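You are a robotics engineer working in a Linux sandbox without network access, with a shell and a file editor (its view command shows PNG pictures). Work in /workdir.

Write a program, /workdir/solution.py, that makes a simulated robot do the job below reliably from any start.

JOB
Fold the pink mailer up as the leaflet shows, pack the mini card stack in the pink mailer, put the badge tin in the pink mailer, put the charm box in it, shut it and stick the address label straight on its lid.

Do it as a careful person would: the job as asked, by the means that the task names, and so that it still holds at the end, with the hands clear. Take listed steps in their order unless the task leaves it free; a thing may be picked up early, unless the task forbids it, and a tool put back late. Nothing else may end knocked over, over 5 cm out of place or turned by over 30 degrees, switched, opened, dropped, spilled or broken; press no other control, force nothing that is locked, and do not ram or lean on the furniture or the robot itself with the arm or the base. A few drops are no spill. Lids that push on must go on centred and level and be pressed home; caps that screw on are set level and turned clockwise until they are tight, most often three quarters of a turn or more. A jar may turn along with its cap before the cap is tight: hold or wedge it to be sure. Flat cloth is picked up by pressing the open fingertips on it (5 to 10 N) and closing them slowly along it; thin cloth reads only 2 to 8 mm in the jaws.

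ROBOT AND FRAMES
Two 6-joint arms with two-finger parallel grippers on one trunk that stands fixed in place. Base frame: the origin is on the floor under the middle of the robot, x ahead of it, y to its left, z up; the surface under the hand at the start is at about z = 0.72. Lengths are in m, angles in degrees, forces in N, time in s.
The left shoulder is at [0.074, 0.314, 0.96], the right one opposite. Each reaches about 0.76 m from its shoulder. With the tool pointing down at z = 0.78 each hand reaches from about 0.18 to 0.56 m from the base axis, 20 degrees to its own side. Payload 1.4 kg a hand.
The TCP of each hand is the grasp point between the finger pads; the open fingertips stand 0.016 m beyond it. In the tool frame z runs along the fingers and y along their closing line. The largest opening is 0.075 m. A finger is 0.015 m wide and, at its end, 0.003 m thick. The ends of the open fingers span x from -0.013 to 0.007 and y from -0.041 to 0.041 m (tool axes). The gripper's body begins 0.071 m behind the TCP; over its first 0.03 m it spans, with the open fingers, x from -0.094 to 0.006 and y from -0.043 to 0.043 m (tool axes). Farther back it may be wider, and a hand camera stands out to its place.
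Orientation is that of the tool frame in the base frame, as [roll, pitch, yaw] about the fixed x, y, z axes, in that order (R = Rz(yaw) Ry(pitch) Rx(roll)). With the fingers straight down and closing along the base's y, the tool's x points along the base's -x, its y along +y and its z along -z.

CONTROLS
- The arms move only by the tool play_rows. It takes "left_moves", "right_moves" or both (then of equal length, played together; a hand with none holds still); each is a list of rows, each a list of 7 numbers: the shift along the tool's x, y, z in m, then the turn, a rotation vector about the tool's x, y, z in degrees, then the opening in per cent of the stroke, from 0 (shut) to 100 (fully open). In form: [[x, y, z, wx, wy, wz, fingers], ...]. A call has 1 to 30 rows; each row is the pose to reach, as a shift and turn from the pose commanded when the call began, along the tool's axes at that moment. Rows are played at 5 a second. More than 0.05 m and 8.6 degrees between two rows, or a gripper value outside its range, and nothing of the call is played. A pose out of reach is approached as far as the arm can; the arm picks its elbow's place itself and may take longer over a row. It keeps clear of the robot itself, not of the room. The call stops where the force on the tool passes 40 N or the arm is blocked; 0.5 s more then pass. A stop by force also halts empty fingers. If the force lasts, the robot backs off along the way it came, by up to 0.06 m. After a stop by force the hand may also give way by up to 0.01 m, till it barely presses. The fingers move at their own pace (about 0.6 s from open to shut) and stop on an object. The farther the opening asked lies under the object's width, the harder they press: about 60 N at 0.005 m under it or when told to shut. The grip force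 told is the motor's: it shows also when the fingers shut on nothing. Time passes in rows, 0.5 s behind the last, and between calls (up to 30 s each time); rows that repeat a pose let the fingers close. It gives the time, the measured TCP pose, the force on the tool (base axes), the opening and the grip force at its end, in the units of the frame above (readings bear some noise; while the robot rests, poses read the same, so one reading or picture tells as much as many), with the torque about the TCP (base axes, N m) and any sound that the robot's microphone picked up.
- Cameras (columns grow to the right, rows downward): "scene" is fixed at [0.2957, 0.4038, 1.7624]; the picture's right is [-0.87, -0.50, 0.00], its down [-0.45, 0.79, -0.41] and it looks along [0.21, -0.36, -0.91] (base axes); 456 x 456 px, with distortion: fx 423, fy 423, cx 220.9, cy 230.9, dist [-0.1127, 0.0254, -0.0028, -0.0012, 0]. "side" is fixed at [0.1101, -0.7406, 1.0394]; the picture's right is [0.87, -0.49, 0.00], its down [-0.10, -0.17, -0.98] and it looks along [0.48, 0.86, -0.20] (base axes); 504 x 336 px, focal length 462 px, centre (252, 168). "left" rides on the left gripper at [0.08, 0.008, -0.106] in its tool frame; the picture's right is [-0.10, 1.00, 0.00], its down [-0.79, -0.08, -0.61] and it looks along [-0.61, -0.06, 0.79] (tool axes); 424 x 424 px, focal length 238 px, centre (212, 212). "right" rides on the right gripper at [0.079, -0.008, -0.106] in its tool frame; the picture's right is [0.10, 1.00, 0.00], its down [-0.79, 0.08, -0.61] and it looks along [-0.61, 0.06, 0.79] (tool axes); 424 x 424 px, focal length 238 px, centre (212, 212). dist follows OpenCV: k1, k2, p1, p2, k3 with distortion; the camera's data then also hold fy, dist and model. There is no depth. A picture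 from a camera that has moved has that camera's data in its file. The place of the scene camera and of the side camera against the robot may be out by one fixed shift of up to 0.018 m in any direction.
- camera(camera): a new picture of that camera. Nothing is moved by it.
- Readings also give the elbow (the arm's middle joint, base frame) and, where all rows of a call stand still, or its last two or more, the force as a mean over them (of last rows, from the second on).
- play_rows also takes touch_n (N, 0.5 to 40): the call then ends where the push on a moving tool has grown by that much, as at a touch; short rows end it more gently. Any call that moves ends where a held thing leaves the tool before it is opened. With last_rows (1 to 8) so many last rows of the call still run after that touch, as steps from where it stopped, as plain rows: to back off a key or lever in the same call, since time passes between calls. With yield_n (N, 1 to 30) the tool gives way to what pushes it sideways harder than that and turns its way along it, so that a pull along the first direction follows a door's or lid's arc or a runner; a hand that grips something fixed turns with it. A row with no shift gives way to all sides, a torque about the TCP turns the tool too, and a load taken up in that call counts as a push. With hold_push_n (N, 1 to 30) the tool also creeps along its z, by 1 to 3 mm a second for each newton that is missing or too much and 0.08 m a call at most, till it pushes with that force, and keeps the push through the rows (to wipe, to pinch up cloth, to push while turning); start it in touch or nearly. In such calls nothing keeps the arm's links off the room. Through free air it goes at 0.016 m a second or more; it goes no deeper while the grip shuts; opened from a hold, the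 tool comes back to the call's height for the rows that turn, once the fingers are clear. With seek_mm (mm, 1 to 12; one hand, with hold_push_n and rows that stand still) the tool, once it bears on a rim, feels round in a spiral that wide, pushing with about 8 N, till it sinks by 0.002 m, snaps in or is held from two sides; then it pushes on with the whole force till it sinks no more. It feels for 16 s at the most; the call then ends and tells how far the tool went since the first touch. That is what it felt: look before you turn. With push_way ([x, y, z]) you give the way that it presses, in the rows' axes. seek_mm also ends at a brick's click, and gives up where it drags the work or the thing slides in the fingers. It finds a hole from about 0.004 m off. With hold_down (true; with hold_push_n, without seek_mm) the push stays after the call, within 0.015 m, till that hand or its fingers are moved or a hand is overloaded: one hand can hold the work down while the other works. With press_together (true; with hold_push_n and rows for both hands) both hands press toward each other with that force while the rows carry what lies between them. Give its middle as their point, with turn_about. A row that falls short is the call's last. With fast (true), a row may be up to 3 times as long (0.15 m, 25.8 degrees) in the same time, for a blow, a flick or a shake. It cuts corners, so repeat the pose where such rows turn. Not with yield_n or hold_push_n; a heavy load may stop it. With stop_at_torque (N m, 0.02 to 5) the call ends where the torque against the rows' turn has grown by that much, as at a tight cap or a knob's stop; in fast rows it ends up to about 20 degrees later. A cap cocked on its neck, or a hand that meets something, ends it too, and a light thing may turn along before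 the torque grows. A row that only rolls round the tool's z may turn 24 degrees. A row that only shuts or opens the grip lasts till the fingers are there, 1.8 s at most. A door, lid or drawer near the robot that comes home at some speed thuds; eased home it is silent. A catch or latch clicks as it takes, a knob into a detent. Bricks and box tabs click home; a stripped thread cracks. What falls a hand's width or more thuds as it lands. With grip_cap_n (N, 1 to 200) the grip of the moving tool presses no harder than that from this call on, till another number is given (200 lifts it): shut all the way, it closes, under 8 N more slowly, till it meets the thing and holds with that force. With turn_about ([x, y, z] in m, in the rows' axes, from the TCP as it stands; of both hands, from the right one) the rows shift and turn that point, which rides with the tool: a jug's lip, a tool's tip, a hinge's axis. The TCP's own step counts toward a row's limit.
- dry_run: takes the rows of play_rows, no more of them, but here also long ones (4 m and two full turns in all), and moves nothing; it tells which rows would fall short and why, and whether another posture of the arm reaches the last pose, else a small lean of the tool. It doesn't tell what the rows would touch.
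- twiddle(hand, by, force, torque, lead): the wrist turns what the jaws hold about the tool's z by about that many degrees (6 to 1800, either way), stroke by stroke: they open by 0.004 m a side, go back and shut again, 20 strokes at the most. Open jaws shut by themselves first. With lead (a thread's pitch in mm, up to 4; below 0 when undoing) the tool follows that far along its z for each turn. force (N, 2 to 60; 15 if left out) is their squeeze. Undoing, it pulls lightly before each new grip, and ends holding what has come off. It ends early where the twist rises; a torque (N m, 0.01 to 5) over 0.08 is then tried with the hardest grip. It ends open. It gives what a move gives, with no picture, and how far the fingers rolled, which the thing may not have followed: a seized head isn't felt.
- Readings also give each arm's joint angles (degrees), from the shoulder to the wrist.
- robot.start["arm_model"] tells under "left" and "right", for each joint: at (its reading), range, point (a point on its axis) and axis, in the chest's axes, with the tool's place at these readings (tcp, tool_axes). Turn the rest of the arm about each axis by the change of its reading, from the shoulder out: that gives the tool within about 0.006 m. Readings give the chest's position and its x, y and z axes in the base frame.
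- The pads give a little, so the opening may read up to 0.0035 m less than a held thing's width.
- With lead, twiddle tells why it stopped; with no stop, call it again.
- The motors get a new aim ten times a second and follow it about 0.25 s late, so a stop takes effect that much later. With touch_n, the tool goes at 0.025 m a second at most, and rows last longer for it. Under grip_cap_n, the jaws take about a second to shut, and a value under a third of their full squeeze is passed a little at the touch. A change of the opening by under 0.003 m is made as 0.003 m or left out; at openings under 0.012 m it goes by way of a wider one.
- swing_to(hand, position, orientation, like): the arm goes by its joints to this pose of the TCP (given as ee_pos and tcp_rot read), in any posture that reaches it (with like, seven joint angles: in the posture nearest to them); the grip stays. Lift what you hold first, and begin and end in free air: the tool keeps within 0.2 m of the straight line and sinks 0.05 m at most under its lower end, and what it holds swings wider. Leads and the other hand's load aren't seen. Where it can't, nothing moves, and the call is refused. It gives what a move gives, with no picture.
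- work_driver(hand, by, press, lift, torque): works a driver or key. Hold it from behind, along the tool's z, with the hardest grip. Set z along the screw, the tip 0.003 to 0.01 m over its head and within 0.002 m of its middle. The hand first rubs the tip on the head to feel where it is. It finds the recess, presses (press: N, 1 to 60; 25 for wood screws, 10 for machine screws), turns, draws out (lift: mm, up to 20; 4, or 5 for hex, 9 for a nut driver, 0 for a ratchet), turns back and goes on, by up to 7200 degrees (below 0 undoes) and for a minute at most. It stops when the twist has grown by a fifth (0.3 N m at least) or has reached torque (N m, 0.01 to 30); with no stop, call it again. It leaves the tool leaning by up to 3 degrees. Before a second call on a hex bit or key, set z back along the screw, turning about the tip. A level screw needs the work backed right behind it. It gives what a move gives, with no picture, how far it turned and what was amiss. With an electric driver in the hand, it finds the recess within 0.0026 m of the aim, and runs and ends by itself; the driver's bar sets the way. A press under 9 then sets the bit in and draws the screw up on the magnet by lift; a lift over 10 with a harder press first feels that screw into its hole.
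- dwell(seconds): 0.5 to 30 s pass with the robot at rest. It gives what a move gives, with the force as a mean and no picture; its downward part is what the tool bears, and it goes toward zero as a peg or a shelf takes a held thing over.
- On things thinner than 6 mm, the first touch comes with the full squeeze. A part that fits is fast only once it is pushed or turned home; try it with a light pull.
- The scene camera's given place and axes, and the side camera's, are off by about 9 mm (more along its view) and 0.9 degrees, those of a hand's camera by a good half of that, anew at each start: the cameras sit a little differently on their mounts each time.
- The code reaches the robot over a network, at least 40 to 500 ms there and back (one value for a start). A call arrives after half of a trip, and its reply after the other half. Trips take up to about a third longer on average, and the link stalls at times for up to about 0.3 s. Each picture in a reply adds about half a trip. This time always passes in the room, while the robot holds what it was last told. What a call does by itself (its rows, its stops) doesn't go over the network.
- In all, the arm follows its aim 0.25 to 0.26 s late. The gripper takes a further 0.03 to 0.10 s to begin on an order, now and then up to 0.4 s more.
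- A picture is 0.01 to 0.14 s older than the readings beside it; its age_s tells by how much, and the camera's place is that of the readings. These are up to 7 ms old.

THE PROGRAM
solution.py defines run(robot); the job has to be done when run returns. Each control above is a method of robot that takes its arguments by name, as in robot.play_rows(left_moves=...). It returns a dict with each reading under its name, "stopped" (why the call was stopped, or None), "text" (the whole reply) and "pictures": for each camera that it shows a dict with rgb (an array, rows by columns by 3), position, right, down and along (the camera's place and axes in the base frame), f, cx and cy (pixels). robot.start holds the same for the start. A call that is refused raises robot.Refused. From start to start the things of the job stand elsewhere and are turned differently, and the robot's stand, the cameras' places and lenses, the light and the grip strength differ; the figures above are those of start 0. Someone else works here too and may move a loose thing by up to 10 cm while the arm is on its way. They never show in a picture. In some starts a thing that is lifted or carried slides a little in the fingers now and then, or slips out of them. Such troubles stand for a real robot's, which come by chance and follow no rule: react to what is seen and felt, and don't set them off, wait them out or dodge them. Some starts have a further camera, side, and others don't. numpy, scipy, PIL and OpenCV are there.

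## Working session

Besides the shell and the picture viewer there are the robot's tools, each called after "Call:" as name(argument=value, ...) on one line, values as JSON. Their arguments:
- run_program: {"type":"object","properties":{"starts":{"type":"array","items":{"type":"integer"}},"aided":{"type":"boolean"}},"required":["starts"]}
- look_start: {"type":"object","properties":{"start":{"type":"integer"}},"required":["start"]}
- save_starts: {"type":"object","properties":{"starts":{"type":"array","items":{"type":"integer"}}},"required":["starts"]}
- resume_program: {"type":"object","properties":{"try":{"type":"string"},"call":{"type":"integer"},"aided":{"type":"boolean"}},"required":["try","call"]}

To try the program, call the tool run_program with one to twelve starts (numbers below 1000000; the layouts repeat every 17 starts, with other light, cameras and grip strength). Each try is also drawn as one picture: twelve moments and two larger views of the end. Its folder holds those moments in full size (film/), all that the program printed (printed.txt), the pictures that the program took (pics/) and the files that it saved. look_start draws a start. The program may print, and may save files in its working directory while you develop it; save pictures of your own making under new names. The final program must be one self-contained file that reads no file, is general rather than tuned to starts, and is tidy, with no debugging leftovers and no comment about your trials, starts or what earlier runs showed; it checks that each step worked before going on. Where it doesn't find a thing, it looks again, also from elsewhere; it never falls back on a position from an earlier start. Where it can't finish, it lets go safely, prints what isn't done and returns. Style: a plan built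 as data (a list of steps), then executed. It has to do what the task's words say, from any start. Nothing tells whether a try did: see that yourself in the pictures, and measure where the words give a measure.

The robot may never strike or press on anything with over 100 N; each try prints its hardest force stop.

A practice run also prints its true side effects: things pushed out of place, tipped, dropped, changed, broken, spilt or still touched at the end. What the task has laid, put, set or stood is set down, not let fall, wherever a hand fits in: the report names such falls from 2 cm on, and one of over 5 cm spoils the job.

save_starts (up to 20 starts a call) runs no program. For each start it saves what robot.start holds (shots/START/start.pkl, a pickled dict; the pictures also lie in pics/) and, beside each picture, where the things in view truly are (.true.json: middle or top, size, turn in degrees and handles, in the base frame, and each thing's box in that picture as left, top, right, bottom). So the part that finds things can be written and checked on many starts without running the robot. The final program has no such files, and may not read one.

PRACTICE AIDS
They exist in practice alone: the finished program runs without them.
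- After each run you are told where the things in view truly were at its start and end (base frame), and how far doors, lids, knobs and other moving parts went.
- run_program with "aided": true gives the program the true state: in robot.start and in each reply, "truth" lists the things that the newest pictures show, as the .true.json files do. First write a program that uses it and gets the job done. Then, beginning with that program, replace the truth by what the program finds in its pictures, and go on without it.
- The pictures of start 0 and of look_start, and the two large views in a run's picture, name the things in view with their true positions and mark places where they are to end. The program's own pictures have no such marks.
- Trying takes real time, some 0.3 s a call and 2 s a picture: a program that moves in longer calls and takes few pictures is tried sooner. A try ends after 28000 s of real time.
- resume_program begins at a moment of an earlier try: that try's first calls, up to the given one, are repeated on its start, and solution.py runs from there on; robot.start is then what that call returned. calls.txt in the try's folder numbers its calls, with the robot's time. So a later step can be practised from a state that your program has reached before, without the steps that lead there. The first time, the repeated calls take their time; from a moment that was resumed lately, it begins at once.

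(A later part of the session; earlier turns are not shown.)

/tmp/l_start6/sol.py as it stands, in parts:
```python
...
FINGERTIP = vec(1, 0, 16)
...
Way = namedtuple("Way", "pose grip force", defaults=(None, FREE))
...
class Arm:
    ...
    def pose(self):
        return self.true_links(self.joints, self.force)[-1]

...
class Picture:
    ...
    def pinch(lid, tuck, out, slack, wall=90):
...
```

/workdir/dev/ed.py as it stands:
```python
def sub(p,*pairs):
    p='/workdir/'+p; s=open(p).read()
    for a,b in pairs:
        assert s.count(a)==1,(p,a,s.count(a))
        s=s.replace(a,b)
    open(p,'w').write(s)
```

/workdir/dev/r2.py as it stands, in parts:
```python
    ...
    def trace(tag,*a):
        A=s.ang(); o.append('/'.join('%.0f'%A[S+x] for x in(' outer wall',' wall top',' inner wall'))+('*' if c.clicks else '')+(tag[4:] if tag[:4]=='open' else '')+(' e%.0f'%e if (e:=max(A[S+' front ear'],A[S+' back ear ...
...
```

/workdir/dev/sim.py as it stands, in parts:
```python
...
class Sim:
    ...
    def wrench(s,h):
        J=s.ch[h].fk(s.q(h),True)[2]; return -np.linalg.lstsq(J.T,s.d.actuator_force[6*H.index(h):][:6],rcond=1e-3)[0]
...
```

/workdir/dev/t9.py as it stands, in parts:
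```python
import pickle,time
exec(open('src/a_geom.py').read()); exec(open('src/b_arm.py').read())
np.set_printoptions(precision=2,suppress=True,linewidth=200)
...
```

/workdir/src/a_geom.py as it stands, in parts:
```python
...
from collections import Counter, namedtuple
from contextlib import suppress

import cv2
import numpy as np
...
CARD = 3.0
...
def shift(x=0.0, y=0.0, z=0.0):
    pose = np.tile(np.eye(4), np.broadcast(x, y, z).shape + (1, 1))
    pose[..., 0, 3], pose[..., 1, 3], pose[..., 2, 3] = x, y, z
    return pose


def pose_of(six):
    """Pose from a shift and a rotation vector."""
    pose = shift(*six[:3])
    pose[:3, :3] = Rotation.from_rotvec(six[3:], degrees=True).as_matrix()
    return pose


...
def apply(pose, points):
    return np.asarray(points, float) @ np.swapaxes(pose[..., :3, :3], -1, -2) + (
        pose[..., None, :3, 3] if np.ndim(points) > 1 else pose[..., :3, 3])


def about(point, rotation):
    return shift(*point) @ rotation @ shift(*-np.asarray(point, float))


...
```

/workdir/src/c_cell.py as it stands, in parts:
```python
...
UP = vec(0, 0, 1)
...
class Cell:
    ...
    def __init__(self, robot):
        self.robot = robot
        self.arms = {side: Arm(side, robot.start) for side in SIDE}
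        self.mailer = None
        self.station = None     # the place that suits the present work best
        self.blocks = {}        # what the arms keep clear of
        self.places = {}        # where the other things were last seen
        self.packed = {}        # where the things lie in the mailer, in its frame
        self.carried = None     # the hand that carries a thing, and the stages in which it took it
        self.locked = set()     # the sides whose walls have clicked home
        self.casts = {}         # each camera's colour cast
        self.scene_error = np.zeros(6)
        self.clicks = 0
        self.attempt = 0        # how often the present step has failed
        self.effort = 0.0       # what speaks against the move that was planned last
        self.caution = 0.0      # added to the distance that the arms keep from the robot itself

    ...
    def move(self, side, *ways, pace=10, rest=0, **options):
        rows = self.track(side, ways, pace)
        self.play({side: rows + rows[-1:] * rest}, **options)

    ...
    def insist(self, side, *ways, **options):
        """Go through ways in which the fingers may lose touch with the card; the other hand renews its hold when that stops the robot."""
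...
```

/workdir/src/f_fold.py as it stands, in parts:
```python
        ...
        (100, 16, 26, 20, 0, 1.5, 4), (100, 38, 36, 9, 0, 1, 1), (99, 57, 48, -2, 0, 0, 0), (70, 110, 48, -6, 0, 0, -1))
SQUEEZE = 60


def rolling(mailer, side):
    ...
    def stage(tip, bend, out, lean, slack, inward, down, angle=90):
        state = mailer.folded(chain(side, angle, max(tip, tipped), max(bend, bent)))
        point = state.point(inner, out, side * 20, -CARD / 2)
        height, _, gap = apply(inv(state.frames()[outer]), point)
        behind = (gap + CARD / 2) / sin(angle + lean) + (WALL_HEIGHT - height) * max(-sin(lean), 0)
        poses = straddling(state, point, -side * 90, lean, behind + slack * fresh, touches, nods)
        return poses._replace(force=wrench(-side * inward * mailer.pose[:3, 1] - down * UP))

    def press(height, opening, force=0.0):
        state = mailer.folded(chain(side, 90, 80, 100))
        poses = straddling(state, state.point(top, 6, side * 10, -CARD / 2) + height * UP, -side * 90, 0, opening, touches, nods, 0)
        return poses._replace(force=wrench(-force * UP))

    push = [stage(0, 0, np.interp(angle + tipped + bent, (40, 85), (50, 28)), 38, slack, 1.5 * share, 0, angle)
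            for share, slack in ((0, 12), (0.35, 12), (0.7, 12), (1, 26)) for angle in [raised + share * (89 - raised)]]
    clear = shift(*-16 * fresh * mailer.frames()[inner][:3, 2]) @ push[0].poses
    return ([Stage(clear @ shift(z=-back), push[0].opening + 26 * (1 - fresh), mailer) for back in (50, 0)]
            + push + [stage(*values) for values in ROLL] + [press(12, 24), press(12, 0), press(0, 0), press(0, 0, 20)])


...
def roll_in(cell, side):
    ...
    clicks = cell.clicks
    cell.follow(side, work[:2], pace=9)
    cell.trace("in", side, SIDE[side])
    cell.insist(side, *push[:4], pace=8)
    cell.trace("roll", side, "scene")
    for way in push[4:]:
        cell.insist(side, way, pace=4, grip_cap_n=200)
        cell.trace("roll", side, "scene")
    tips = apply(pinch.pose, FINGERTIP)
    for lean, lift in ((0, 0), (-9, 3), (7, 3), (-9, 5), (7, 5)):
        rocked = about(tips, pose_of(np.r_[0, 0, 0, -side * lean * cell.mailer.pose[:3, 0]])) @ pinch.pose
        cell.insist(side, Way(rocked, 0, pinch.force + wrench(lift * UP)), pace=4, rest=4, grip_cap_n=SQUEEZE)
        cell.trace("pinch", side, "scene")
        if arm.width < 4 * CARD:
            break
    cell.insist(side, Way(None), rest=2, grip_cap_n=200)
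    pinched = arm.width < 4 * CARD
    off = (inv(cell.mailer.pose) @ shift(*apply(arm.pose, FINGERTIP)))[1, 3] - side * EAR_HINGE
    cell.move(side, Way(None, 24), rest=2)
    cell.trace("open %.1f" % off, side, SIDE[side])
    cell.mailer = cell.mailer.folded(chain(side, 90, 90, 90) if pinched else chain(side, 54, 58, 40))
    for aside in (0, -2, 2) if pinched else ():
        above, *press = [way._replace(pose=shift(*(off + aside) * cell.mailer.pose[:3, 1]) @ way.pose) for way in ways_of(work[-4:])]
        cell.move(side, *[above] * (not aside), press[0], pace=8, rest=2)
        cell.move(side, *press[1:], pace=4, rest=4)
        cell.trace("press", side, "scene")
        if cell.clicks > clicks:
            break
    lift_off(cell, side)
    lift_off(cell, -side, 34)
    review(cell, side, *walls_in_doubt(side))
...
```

```bash
cd /workdir; cat src/d_see.py | sed -n 215,401p
```

```text
    for other in set(SIDE) - {side}:
        arm = cell.arms[other]
        links = arm.true_links(arm.joints)
        picture.hide(*arm.balls(links, arm.width))
        for a, b in zip(links[1:3], links[2:4]):
            picture.hide(np.linspace(a[:3, 3], b[:3, 3], 10), np.full(10, 35))
    return picture


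def viewing(cell, side, point, distances, attitudes, cost=0.0):
    """The best of the poses in which a hand's camera sees a point from one of these distances, clear of the fingers."""
    lens = cell.arms[side].lens[:3, 3]
    poses = np.concatenate([placed(attitudes, point, lens + distance * LINE_OF_SIGHT) for distance in distances])
    cost = (cost + np.zeros((len(distances), len(attitudes))) + np.arange(len(distances))[:, None]).ravel()
    return cell.choose(side, [Stage(poses, OPEN, cell.mailer, (), cost), Stage(shift(z=-35) @ poses, OPEN, cell.mailer)])[0].poses


def fingertip_pixels(pictures, arm):
    """Where the open fingers end in a hand's pictures; they are what stays dark in all of them."""
    light = np.percentile([picture.rgb.max(2) for picture in pictures], 75, axis=0).astype(np.float32)
    found = []
    for u, v in pictures[0].project(apply(pictures[0].pose @ inv(arm.lens), SEEN_FINGERTIPS)).astype(int) - 45:
        window = cv2.resize(light[v:v + 100, u:u + 90], None, fx=4, fy=4)
        labels = cv2.connectedComponents((window < (np.percentile(window, 2) + np.median(window[:200])) / 2).astype(np.uint8))[1]
        rows, columns = np.nonzero(labels == np.bincount(labels[-1], minlength=2)[1:].argmax() + 1)
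        if not len(rows) or rows.min() == 0:
            raise Trouble(f"the {arm.name} hand's fingertips are not seen")
        found.append((u + (columns[rows < rows.min() + 5].mean() + 0.5) / 4 - 0.5, v + rows.min() / 4 - 0.5))
    return np.array(found)


def sight(cell, side):
    """How the flat mailer lies before a camera, and how much that finding counts; None if it is not made out."""
    picture = photograph(cell, side)
    mailer, information = fit(picture, cell.mailer, (40, 40, 20, 4, 4, 8), {}, (16, 12, 9, 6, 4, 3, 2, 2), search(picture, cell.mailer, 42, 9))
    borne_out = agreement(picture, mailer)
    if borne_out.sum() < 35 or borne_out.mean() < 0.7:
        return None
    doubt = inv(information + 1e-4 * np.eye(6))
    if side:
        tool = inv(mailer.pose) @ cell.arms[side].pose
        lever = np.transpose([six_of(tool @ pose_of(step) @ inv(tool)) for step in np.diag(HAND_JITTER)])
        doubt += lever @ lever.T
    return Sighting(side, picture, side and cell.arms[side].joints, inv(picture.pose) @ mailer.pose, inv(np.linalg.cholesky(doubt)))


def explain(cell, sightings, fingertips):
    """Adjust the arms, the cameras and the mailer's place to all sightings; tells how badly each is then met."""
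    def misfits(values):
        cell.arms[LEFT].errors, cell.arms[RIGHT].errors, cell.scene_error, place = np.split(values, (18, 36, 42))
        cell.mailer = Mailer(flat_pose(*place))
        cameras = {None: iter([s.picture.given @ pose_of(cell.scene_error) for s in sightings if not s.side])}
        for side in {s.side for s in sightings} - {None}:
            arm = cell.arms[side]
            cameras[side] = iter(arm.true_links(np.array([s.joints for s in sightings if s.side == side]))[-1] @ arm.true_lens())
        parts = [s.weight @ six_of(inv(next(cameras[s.side]) @ s.mailer) @ cell.mailer.pose) for s in sightings]
        for side, (picture, pixels) in fingertips.items():
            seen = picture.project(apply(picture.pose @ inv(cell.arms[side].true_lens()), SEEN_FINGERTIPS))
            parts.append((seen - pixels).ravel() / 0.5)
        return np.concatenate(parts + [values[:42] / np.r_[ARM_SPREAD, ARM_SPREAD, SCENE_SPREAD]])

    start = np.r_[cell.arms[LEFT].errors, cell.arms[RIGHT].errors, cell.scene_error, cell.mailer.pose[:2, 3], heading_of(cell.mailer.pose)]
    best = least_squares(misfits, start, loss="soft_l1", f_scale=2.5, x_scale="jac", max_nfev=8).x
    return np.linalg.norm(misfits(best)[:6 * len(sightings)].reshape(-1, 6), axis=1)


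def varied_views(cell, side, count):
    """Poses for looking at the flat mailer whose joint angles differ as much as they can."""
    attitudes = ATTITUDES[-ATTITUDES[:, 2, 2] > cos(50)]
    lens = cell.arms[side].lens[:3, 3]
    poses = np.concatenate([placed(attitudes, apply(cell.mailer.pose, vec(x, side * y, 0)), lens + 250 * LINE_OF_SIGHT)
                            for x, y in ((-40, 0), (0, 90), (60, 0), (110, 40))])
    joints, cost = cell.rate(side, Stage(poses, OPEN, cell.mailer))
    good = np.flatnonzero(cost + cell.rate(side, Stage(shift(z=-45) @ poses, OPEN, cell.mailer))[1] < 1)
    if len(good) < count:
        raise Trouble(f"the {SIDE[side]} hand cannot get a view of the mailer")
    chosen = [good[np.linalg.norm(joints[good] - np.median(joints[good], axis=0), axis=1).argmin()]]
    while len(chosen) < count:
        chosen.append(good[np.linalg.norm((joints[good, None] - joints[chosen]) * (1, 1, 1, 1, 1, 0.6), axis=2).min(1).argmax()])
    return poses[chosen[:1] + sorted(chosen[1:], key=lambda i: joints[i, 5])]


def calibrate(cell):
    """Find the flat mailer and, by looking at it from many sides, the errors of the arms and of the cameras."""
    for side, arm in cell.arms.items():
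        arm.errors, cell.scene_error = np.zeros(18), np.zeros(6)
        cell.park(side)
    cell.mailer = search(photograph(cell), Mailer(flat_pose(360, -90, 0)), 240, 54)
    sightings, fingertips = [sight(cell, None)], {}
    if sightings[0] is None:
        raise Trouble("the flat mailer is not seen")
    for side in SIDE:
        for pose in varied_views(cell, side, 7):
            cell.travel(side, pose, OPEN)
            sightings += filter(None, [sight(cell, side)])
            misfits = explain(cell, sightings, fingertips)
        pictures = [s.picture for s in sightings if s.side == side]
        if len(pictures) < 5:
            raise Trouble(f"the {SIDE[side]} camera has too few good views of the mailer")
        fingertips[side] = pictures[0], fingertip_pixels(pictures, cell.arms[side])
        cell.park(side)
    misfits = explain(cell, sightings + list(filter(None, [sight(cell, None)])), fingertips)
    say("   misfits", misfits)
    if np.sort(misfits)[-2] > 6 or misfits[[0, -1]].max() > 6:
        raise Trouble("the pictures of the mailer do not agree")


# ---------------------------------------------------------------- following the mailer

def support(picture, mailer):
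    return (agreement(picture, mailer, reach=3) - 0.4).sum()


def swept(picture, mailer, paths):
    """Of several ways in which the mailer may be folded, the one that the picture bears out best; a great change needs good grounds."""
    def merit(angles):
        change = max((abs(angle - mailer.angles[name]) for name, angle in angles.items()), default=0)
        return support(picture, mailer.folded(angles)) - min(change / 4, 4)

    return mailer.folded(max([{}] + paths, key=merit))


def span(hinge, low, high):
    """Angles of a hinge between two bounds, in steps that suit the length of what it carries."""
    step = 2 if hinge in ("back wall", "lid") or "outer" in hinge else 3.5
    return [{hinge: angle} for angle in np.arange(low, high + 1, step)]


def follow_mailer(picture, mailer, choices, moved, height):
    """The mailer as a picture shows it, how well it does, and how unsure the pose and the angles then are."""
    hinges = {name: 0.7 + angle / 25 for name, angle in list(mailer.angles.items())[1:] if angle > 2}
    hinges.update({name: 6 for paths in choices for name in paths[0]})

    def fitted(far):
        spread = np.r_[far, far, height, height / 3, height / 3, far / 2]
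        state = fit(picture, search(picture, mailer, far, far / 3) if far > 10 else mailer, spread, hinges, (10, 7, 5))[0]
        for paths in choices:
            state = swept(picture, state, paths)
        guess = mailer.folded({name: state.angles[name] for paths in choices for name in paths[0]})
        state, information = fit(picture, guess, spread, hinges, (5, 4, 3, 3), state)
        doubts = np.sqrt(np.diag(inv(information + np.diag(np.r_[spread, list(hinges.values())] ** -2.0))))
        return state, agreement(picture, state), dict(zip(hinges, doubts[6:]), pose=np.linalg.norm(doubts[[0, 1, 5]]))

    near, far = fitted(3.0), fitted(moved)
    return far if support(picture, far[0]) > support(picture, near[0]) + 5 else near


def take_in(cell, picture, guess, choices, moved, height):
    """Bring the model of the mailer up to date with a picture, if that bears it out; tells whether it does."""
    state, borne_out, doubts = follow_mailer(picture, guess, choices, moved, height)
    cell.looked(picture, state, borne_out, doubts)
    if borne_out.sum() > 0.52 * len(borne_out) + 5:
        cell.mailer = state
    return cell.mailer is state


def look(cell, side=None, choices=(), moved=14.0):
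    """Bring the model of the mailer up to date with a new picture, and give that picture.

    `choices` are lists of ways in which parts of it may be folded. If it is not where it was, it is looked for.
    """
    picture = photograph(cell, side)
    if not take_in(cell, picture, cell.mailer, choices, moved, 3.0 if side else 0.7):
        scene = photograph(cell) if side else picture
        if not any(take_in(cell, scene, guess, choices, 14.0, 0.7) for guess in (cell.mailer, search(scene, cell.mailer, 130, 36))):
            raise Trouble("the mailer is not made out")
        if side:
            take_in(cell, picture, cell.mailer, choices, 8.0, 3.0)
    return picture


def overlooking(cell, side, point, distances, toward=(0, 0, -1)):
    """A pose from which a hand's camera looks at a point, as nearly in this direction as there is room."""
    sights = ATTITUDES[:, :3, :3] @ LINE_OF_SIGHT @ unit(vec(*toward))
    return viewing(cell, side, point, distances, ATTITUDES[sights > cos(45)], 60 * (1 - sights[sights > cos(45)]))


def overviews(cell):
    """Pictures of the table: first the scene camera's, then those of the hands' cameras from several places."""
    for side in SIDE:
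        cell.park(side)
    yield photograph(cell)
    for side in SIDE:
        for y in (400, 200, 0):
            cell.travel(side, overlooking(cell, side, vec(430, side * y, TABLE), (320, 280), (0.3, 0, -1)), OPEN)
            yield photograph(cell, side)
        cell.park(side)
```

```bash
cd /workdir/dev; python3 - <<'E'
from ed import sub
sub('src/a_geom.py',("from contextlib import suppress\n","from contextlib import suppress\nfrom functools import partial\n"))
sub('src/c_cell.py',("        self.locked = set()     # the sides whose walls have clicked home\n",""))
E
time timeout 400 python3 r2.py "" "mu=1.2" "mu=.5,mc=.3" "mu=1,mc=1" "side=-1" "dy=3" "dy=-3" "dz=3" "dz=-3" "side=-1,mu=1,mc=.8"
```

```text
                             W88,92 39/-0/-0 90/98/15 90/98/31 90/99/51 91/90/72 90/71/109 89/90/90* 90/90/90* 0.8 90/91/90* W86,85 mv2
mu=1.2                       W88,92 39/-0/-0 90/97/16 90/98/27 90/99/48 91/93/68 91/76/93 89/90/89* 90/90/90* -0.8 90/91/90* W86,85 mv7
mu=.5,mc=.3                  W88,92 39/-0/-0 90/98/15 90/99/32 90/99/52 90/72/109 90/89/91* 89/91/89* 89/90/90* -0.4 90/91/90* W86,85 mv1
mu=1,mc=1                    W88,92 39/-0/-0 90/98/15 90/98/28 90/99/49 91/95/65 91/94/67 89/90/90* 90/90/90* -0.0 90/91/90* W88,86 mv0
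side=-1                      W88,92 39/-0/-0 90/96/18 90/96/37 90/97/55 91/83/83 90/81/100 90/58/122 88/66/99 1.3 61/50/67 59/50/67 61/49/69 W85,85 mv1
dy=3                         W88,92 39/-0/-0 90/97/14 90/98/30 90/98/51 91/89/74 90/71/110 89/90/89* 89/90/90* -2.9 90/91/90* W86,85 mv1
dy=-3                        W88,92 39/0/0 90/98/16 90/98/32 90/99/51 91/87/77 90/70/111 89/91/89* 90/90/90* 1.7 90/91/90* W87,86 mv2
dz=3                         W88,92 39/-0/-0 90/96/13 90/98/27 90/99/48 91/94/67 90/71/110 89/90/90* 90/90/90* 0.6 90/91/90* W86,86 mv1
dz=-3                        W88,92 39/-0/-0 90/98/19 90/98/35 90/99/53 91/85/79 90/77/103 90/64/115 88/69/91 -0.6 62/53/64 62/53/65 60/52/66 W85,85 mv1
side=-1,mu=1,mc=.8           W88,92 39/-0/-0 90/97/17 90/97/35 90/98/53 91/96/64 91/90/72 89/90/89* 90/90/90* 0.5 90/91/89* W86,86 mv1
real	0m55.283s
user	1m49.142s
sys	0m0.184s
```

```bash
cd /workdir/dev; python3 - <<'E'
from ed import sub
sub('src/f_fold.py',("""    cell.insist(side, Way(None), rest=2, grip_cap_n=200)
    pinched = arm.width < 4 * CARD
""","""    pinched = arm.width < 4 * CARD
    for squeeze in DRAW if pinched else ():
        if cell.clicks == clicks:
            cell.insist(side, Way(shift(z=-3) @ pinch.pose, 0, wrench(-(2 * squeeze + 2) * UP)), pace=4, rest=3, grip_cap_n=squeeze)
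            cell.trace("draw", side, "scene")
    cell.insist(side, Way(None), rest=2)
"""),("cell.move(side, Way(None, 24), rest=2)","cell.move(side, Way(None, 24), rest=2, grip_cap_n=200)"),("SQUEEZE = 60\n","SQUEEZE = 60\nDRAW = (10, 6)\n"))
E
time timeout 500 python3 r2.py "side=-1" "dz=-3" "side=-1,dz=-3"  "side=-1,dz=-3,mu=1.1" "dz=-5,mu=1,mc=1" "dz=-5,mu=.5,mc=.3" "dz=5,mu=1,mc=1" "dz=5,mu=1.3,mc=.6" "mu=1.3,mc=1.2" "mu=.6,mc=.9" "ch=((52,90),(58,99),(39,70))" "ch=((52,90),(58,99),(39,70)),side=-1,mu=1.1"
```

```text
side=-1                      W88,92 39/-0/-0 90/96/18 90/96/37 90/97/55 91/83/83 90/81/100 90/58/122 90/79/102 90/84/97 89/82/97 -0.5 90/91/89* W86,85 mv2
dz=-3                        W88,92 39/-0/-0 90/98/19 90/98/35 90/99/53 91/85/79 90/77/103 90/64/115 90/81/100 90/80/100 89/80/99 0.8 90/92/89* W86,86 mv1
side=-1,dz=-3                W88,92 39/-0/-0 90/96/23 90/96/40 90/97/57 90/71/110 90/90/91* 89/89/91* 90/90/90* 0.7 90/92/89* W86,85 mv1
side=-1,dz=-3,mu=1.1         W88,92 39/-0/-0 90/97/21 90/97/38 90/98/54 91/81/85 90/72/108 90/56/123 90/92/89* 90/90/90* -0.5 90/91/90* W86,85 mv2
dz=-5,mu=1,mc=1              W88,92 39/-0/-0 90/98/21 90/99/35 90/99/53 91/96/63 91/93/68 89/71/108 90/92/89* 90/90/90* 1.7 90/91/90* W88,86 mv1
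dz=-5,mu=.5,mc=.3            W88,92 39/-0/-0 90/99/24 90/99/39 90/99/56 90/75/105 90/91/90* 89/90/90* 90/90/90* -0.7 90/92/89* W86,85 mv1
dz=5,mu=1,mc=1               W88,92 39/-0/-0 90/92/14 90/98/22 90/99/44 90/94/67 91/93/68 89/90/90* 90/90/90* -0.2 90/91/90* W88,85 mv1
dz=5,mu=1.3,mc=.6            W88,92 39/-0/-0 90/98/24 90/98/43 90/97/63 90/96/65 89/71/108 90/70/107 90/70/108 89/71/106 1.1 89/71/105 89/72/105 89/71/105 W85,85 mv1
mu=1.3,mc=1.2                W88,92 39/-0/-0 90/98/15 90/99/27 90/99/47 91/96/64 91/95/66 89/90/90* 90/90/90* 0.4 90/91/90* W88,86 mv0
mu=.6,mc=.9                  W88,92 39/-0/-0 90/98/15 90/99/29 90/99/49 91/95/65 91/92/69 89/90/90* 90/90/90* -0.2 90/91/90* W88,86 mv1
ch=((52,90),(58,99),(39,70)) W88,92 50/58/38 a move ended early (force on left) W88,86 mv4
ch=((52,90),(58,99),(39,70)),side=-1,mu=1.1 W88,92 50/58/38 a move ended early (force on right) W89,87 mv2
   [sim #16] row 2 {'left': [-15.4, 19.7, 31.3, -0.1, 0.1, 0.0], 'right': [-2.2, -0.8, 18.6, -0.2, -0.5, -0.6]} {('table', 'base'): np.float64(7.5), ('table', 'base1'): np.float64(10.8), ('table', 'base2'): np.float64(6.9), ('table', 'base3'): np.float64(8.9), ('table', 'base4'): np.float64(8.1), ('table', 'base5'): np.float64(4.2), ('table', 'base6'): np.float64(6.1), ('table', 'right_outer_wall'): np.float64(1.9), ('front_wall', 'right_f1_0'): np.float64(28.6), ('front_wall', 'right_f1_1'): np.float64(2.2), ('front_wall', 'right_f-1_0'): np.float64(19.5), ('front_wall', 'right_f-1_1'): np.float64(11.1), ('left_outer_wall', 'left_front_ear'): np.float64(16.2), ('right_front_ear', 'right_f1_1'): np.float64(5.6), ('left_outer_wall', 'left_back_ear'): np.float64(5.1), ('left_wall_top', 'left_f1_0'): np.float64(40.9)}
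   [sim #17] row 2 {'left': [-2.0, 1.3, 17.3, -0.3, -0.5, 0.4], 'right': [-16.5, -14.8, 33.4, 0.2, -0.0, -0.2]} {('table', 'base'): np.float64(7.7), ('table', 'base1'): np.float64(5.6), ('table', 'base2'): np.float64(2.5), ('table', 'base3'): np.float64(3.9), ('table', 'base4'): np.float64(12.9), ('table', 'base5'): np.float64(9.9), ('table', 'base6'): np.float64(11.5), ('table', 'left_outer_wall'): np.float64(1.2), ('front_wall', 'left_f1_0'): np.float64(30.4), ('front_wall', 'left_f-1_0'): np.float64(29.6), ('right_outer_wall', 'right_front_ear'): np.float64(8.4), ('right_outer_wall', 'right_back_ear'): np.float64(4.9), ('right_wall_top', 'right_f-1_0'): np.float64(41.9)}
real	0m58.853s
user	1m53.642s
sys	0m0.175s
```

```bash
cd /workdir/dev; python3 - <<'E'
from ed import sub
sub('src/f_fold.py',("(50, 28)), 38, slack, 1.5 * share, 0, angle)","(50, 28)), 38 + 24 * (1 - fresh) * (1 - share), slack, 1.5 * share, 0, angle)"),
("behind + slack * fresh, touches","behind + min(slack, max(slack * fresh, 3)), touches"),
("""    tips = apply(pinch.pose, FINGERTIP)
    for lean, lift in ((0, 0), (-9, 3), (7, 3), (-9, 5), (7, 5)):
        rocked = about(tips, pose_of(np.r_[0, 0, 0, -side * lean * cell.mailer.pose[:3, 0]])) @ pinch.pose
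        cell.insist(side, Way(rocked, 0, pinch.force + wrench(lift * UP)), pace=4, rest=4, grip_cap_n=SQUEEZE)
        cell.trace("pinch", side, "scene")
        if arm.width < 4 * CARD:
            break
    pinched = arm.width < 4 * CARD
    for squeeze in DRAW if pinched else ():
        if cell.clicks == clicks:
            cell.insist(side, Way(shift(z=-3) @ pinch.pose, 0, wrench(-(2 * squeeze + 2) * UP)), pace=4, rest=3, grip_cap_n=squeeze)
            cell.trace("draw", side, "scene")
""","""    tips = apply(pinch.pose, FINGERTIP)
    for lean, lift, squeeze in KNEAD:
        if cell.clicks == clicks and (lift >= 0 or arm.width < 4 * CARD):
            rocked = about(tips, pose_of(np.r_[0, 0, 0, -side * lean * cell.mailer.pose[:3, 0]])) @ pinch.pose
            cell.insist(side, Way(shift(z=-3 * (lift < 0)) @ rocked, 0, wrench(lift * UP)), pace=4, rest=4, grip_cap_n=squeeze)
            cell.trace("pinch %d %d" % (lean, lift), side, "scene")
    pinched = arm.width < 4 * CARD
"""),("SQUEEZE = 60\nDRAW = (10, 6)\n","KNEAD = ((0, 1, 60), (0, -18, 8), (-9, 4, 60), (7, 4, 60), (0, -18, 8), (-9, 6, 60), (7, 6, 60), (0, -22, 10), (0, -14, 6))\n"))
E
time timeout 500 python3 r2.py "side=-1" "dz=-3" "dz=5,mu=1.3,mc=.6" "dz=-5,mu=1.3,mc=.6,side=-1"  "ch=((52,90),(58,99),(39,70))" "ch=((52,90),(58,99),(39,70)),side=-1,mu=1.1" "ch=((54,90),(50,99),(66,120)),mu=1" "ch=((52,90),(30,60),(10,30)),side=-1,mu=1.1" "hoist=1" "hoist=1,side=-1,mu=1" | cut -c1-330
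```

```text
side=-1                      W88,92 39/-0/-0 90/96/18 90/96/37 90/97/55 91/83/83 90/81/100 90/58/122 90/86/95 90/90/91* 90/90/90* -0.2 W86,85 mv3
dz=-3                        W88,92 39/-0/-0 90/98/19 90/98/35 90/99/53 91/85/79 90/77/103 90/64/115 90/80/100 90/91/89* 90/90/90* 2.1 W86,86 mv1
dz=5,mu=1.3,mc=.6            W88,92 39/-0/-0 90/98/24 90/98/43 90/97/63 90/96/65 89/71/108 90/70/107 90/83/98 89/90/90* 90/90/90* -0.1 90/91/90* W87,85 mv1
dz=-5,mu=1.3,mc=.6,side=-1   W88,92 39/-0/-0 90/96/25 90/97/40 90/98/56 91/85/79 91/70/106 90/55/125 90/92/89* 90/90/90* -1.4 W86,85 mv1
ch=((52,90),(58,99),(39,70)) W88,92 50/54/36 83/65/43 86/80/52 88/88/57 90/86/56 90/90/64 90/71/110 90/91/90* 90/90/90* 2.5 W86,86 mv1
ch=((52,90),(58,99),(39,70)),side=-1,mu=1.1 W88,92 49/54/36 90/76/49 90/86/55 90/85/54 90/91/63 90/69/111 90/89/92* 90/90/90* -3.4 W84,84 mv10
ch=((54,90),(50,99),(66,120)),mu=1 W88,92 51/45/61 86/49/65 88/48/65 88/48/65 82/56/73 87/66/87 88/87/75 90/75/90 90/71/92 90/72/109 90/85/96 90/64/115 90/85/96 90/90/90* 90/90/90* 1.5 W86,86 mv3
ch=((52,90),(30,60),(10,30)),side=-1,mu=1.1 W88,91 50/28/9 90/91/26 90/98/35 90/98/53 91/88/75 90/71/110 89/91/89* 90/90/90* 0.5 90/92/89* W86,85 mv2
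hoist=1                      W88,92 -0/-0/-0 -0/-0/-0 18/5/5 83/5/4 | 47/-0/-0 W91 46/-0/-0 90/99/14 90/99/29 90/99/51 90/87/77 90/72/109 89/90/89* 90/90/90* -0.6 90/91/89* W86,86 mv1
hoist=1,side=-1,mu=1         W88,92 -0/-0/-0 -0/-0/-0 17/6/6 82/5/4 | 46/-0/-0 W89 45/-0/-0 90/93/21 90/93/37 90/94/57 91/75/96 90/75/106 89/90/90* 90/90/90* 0.1 90/91/89* W86,85 mv19
real	1m1.601s
user	1m58.824s
sys	0m0.159s
```

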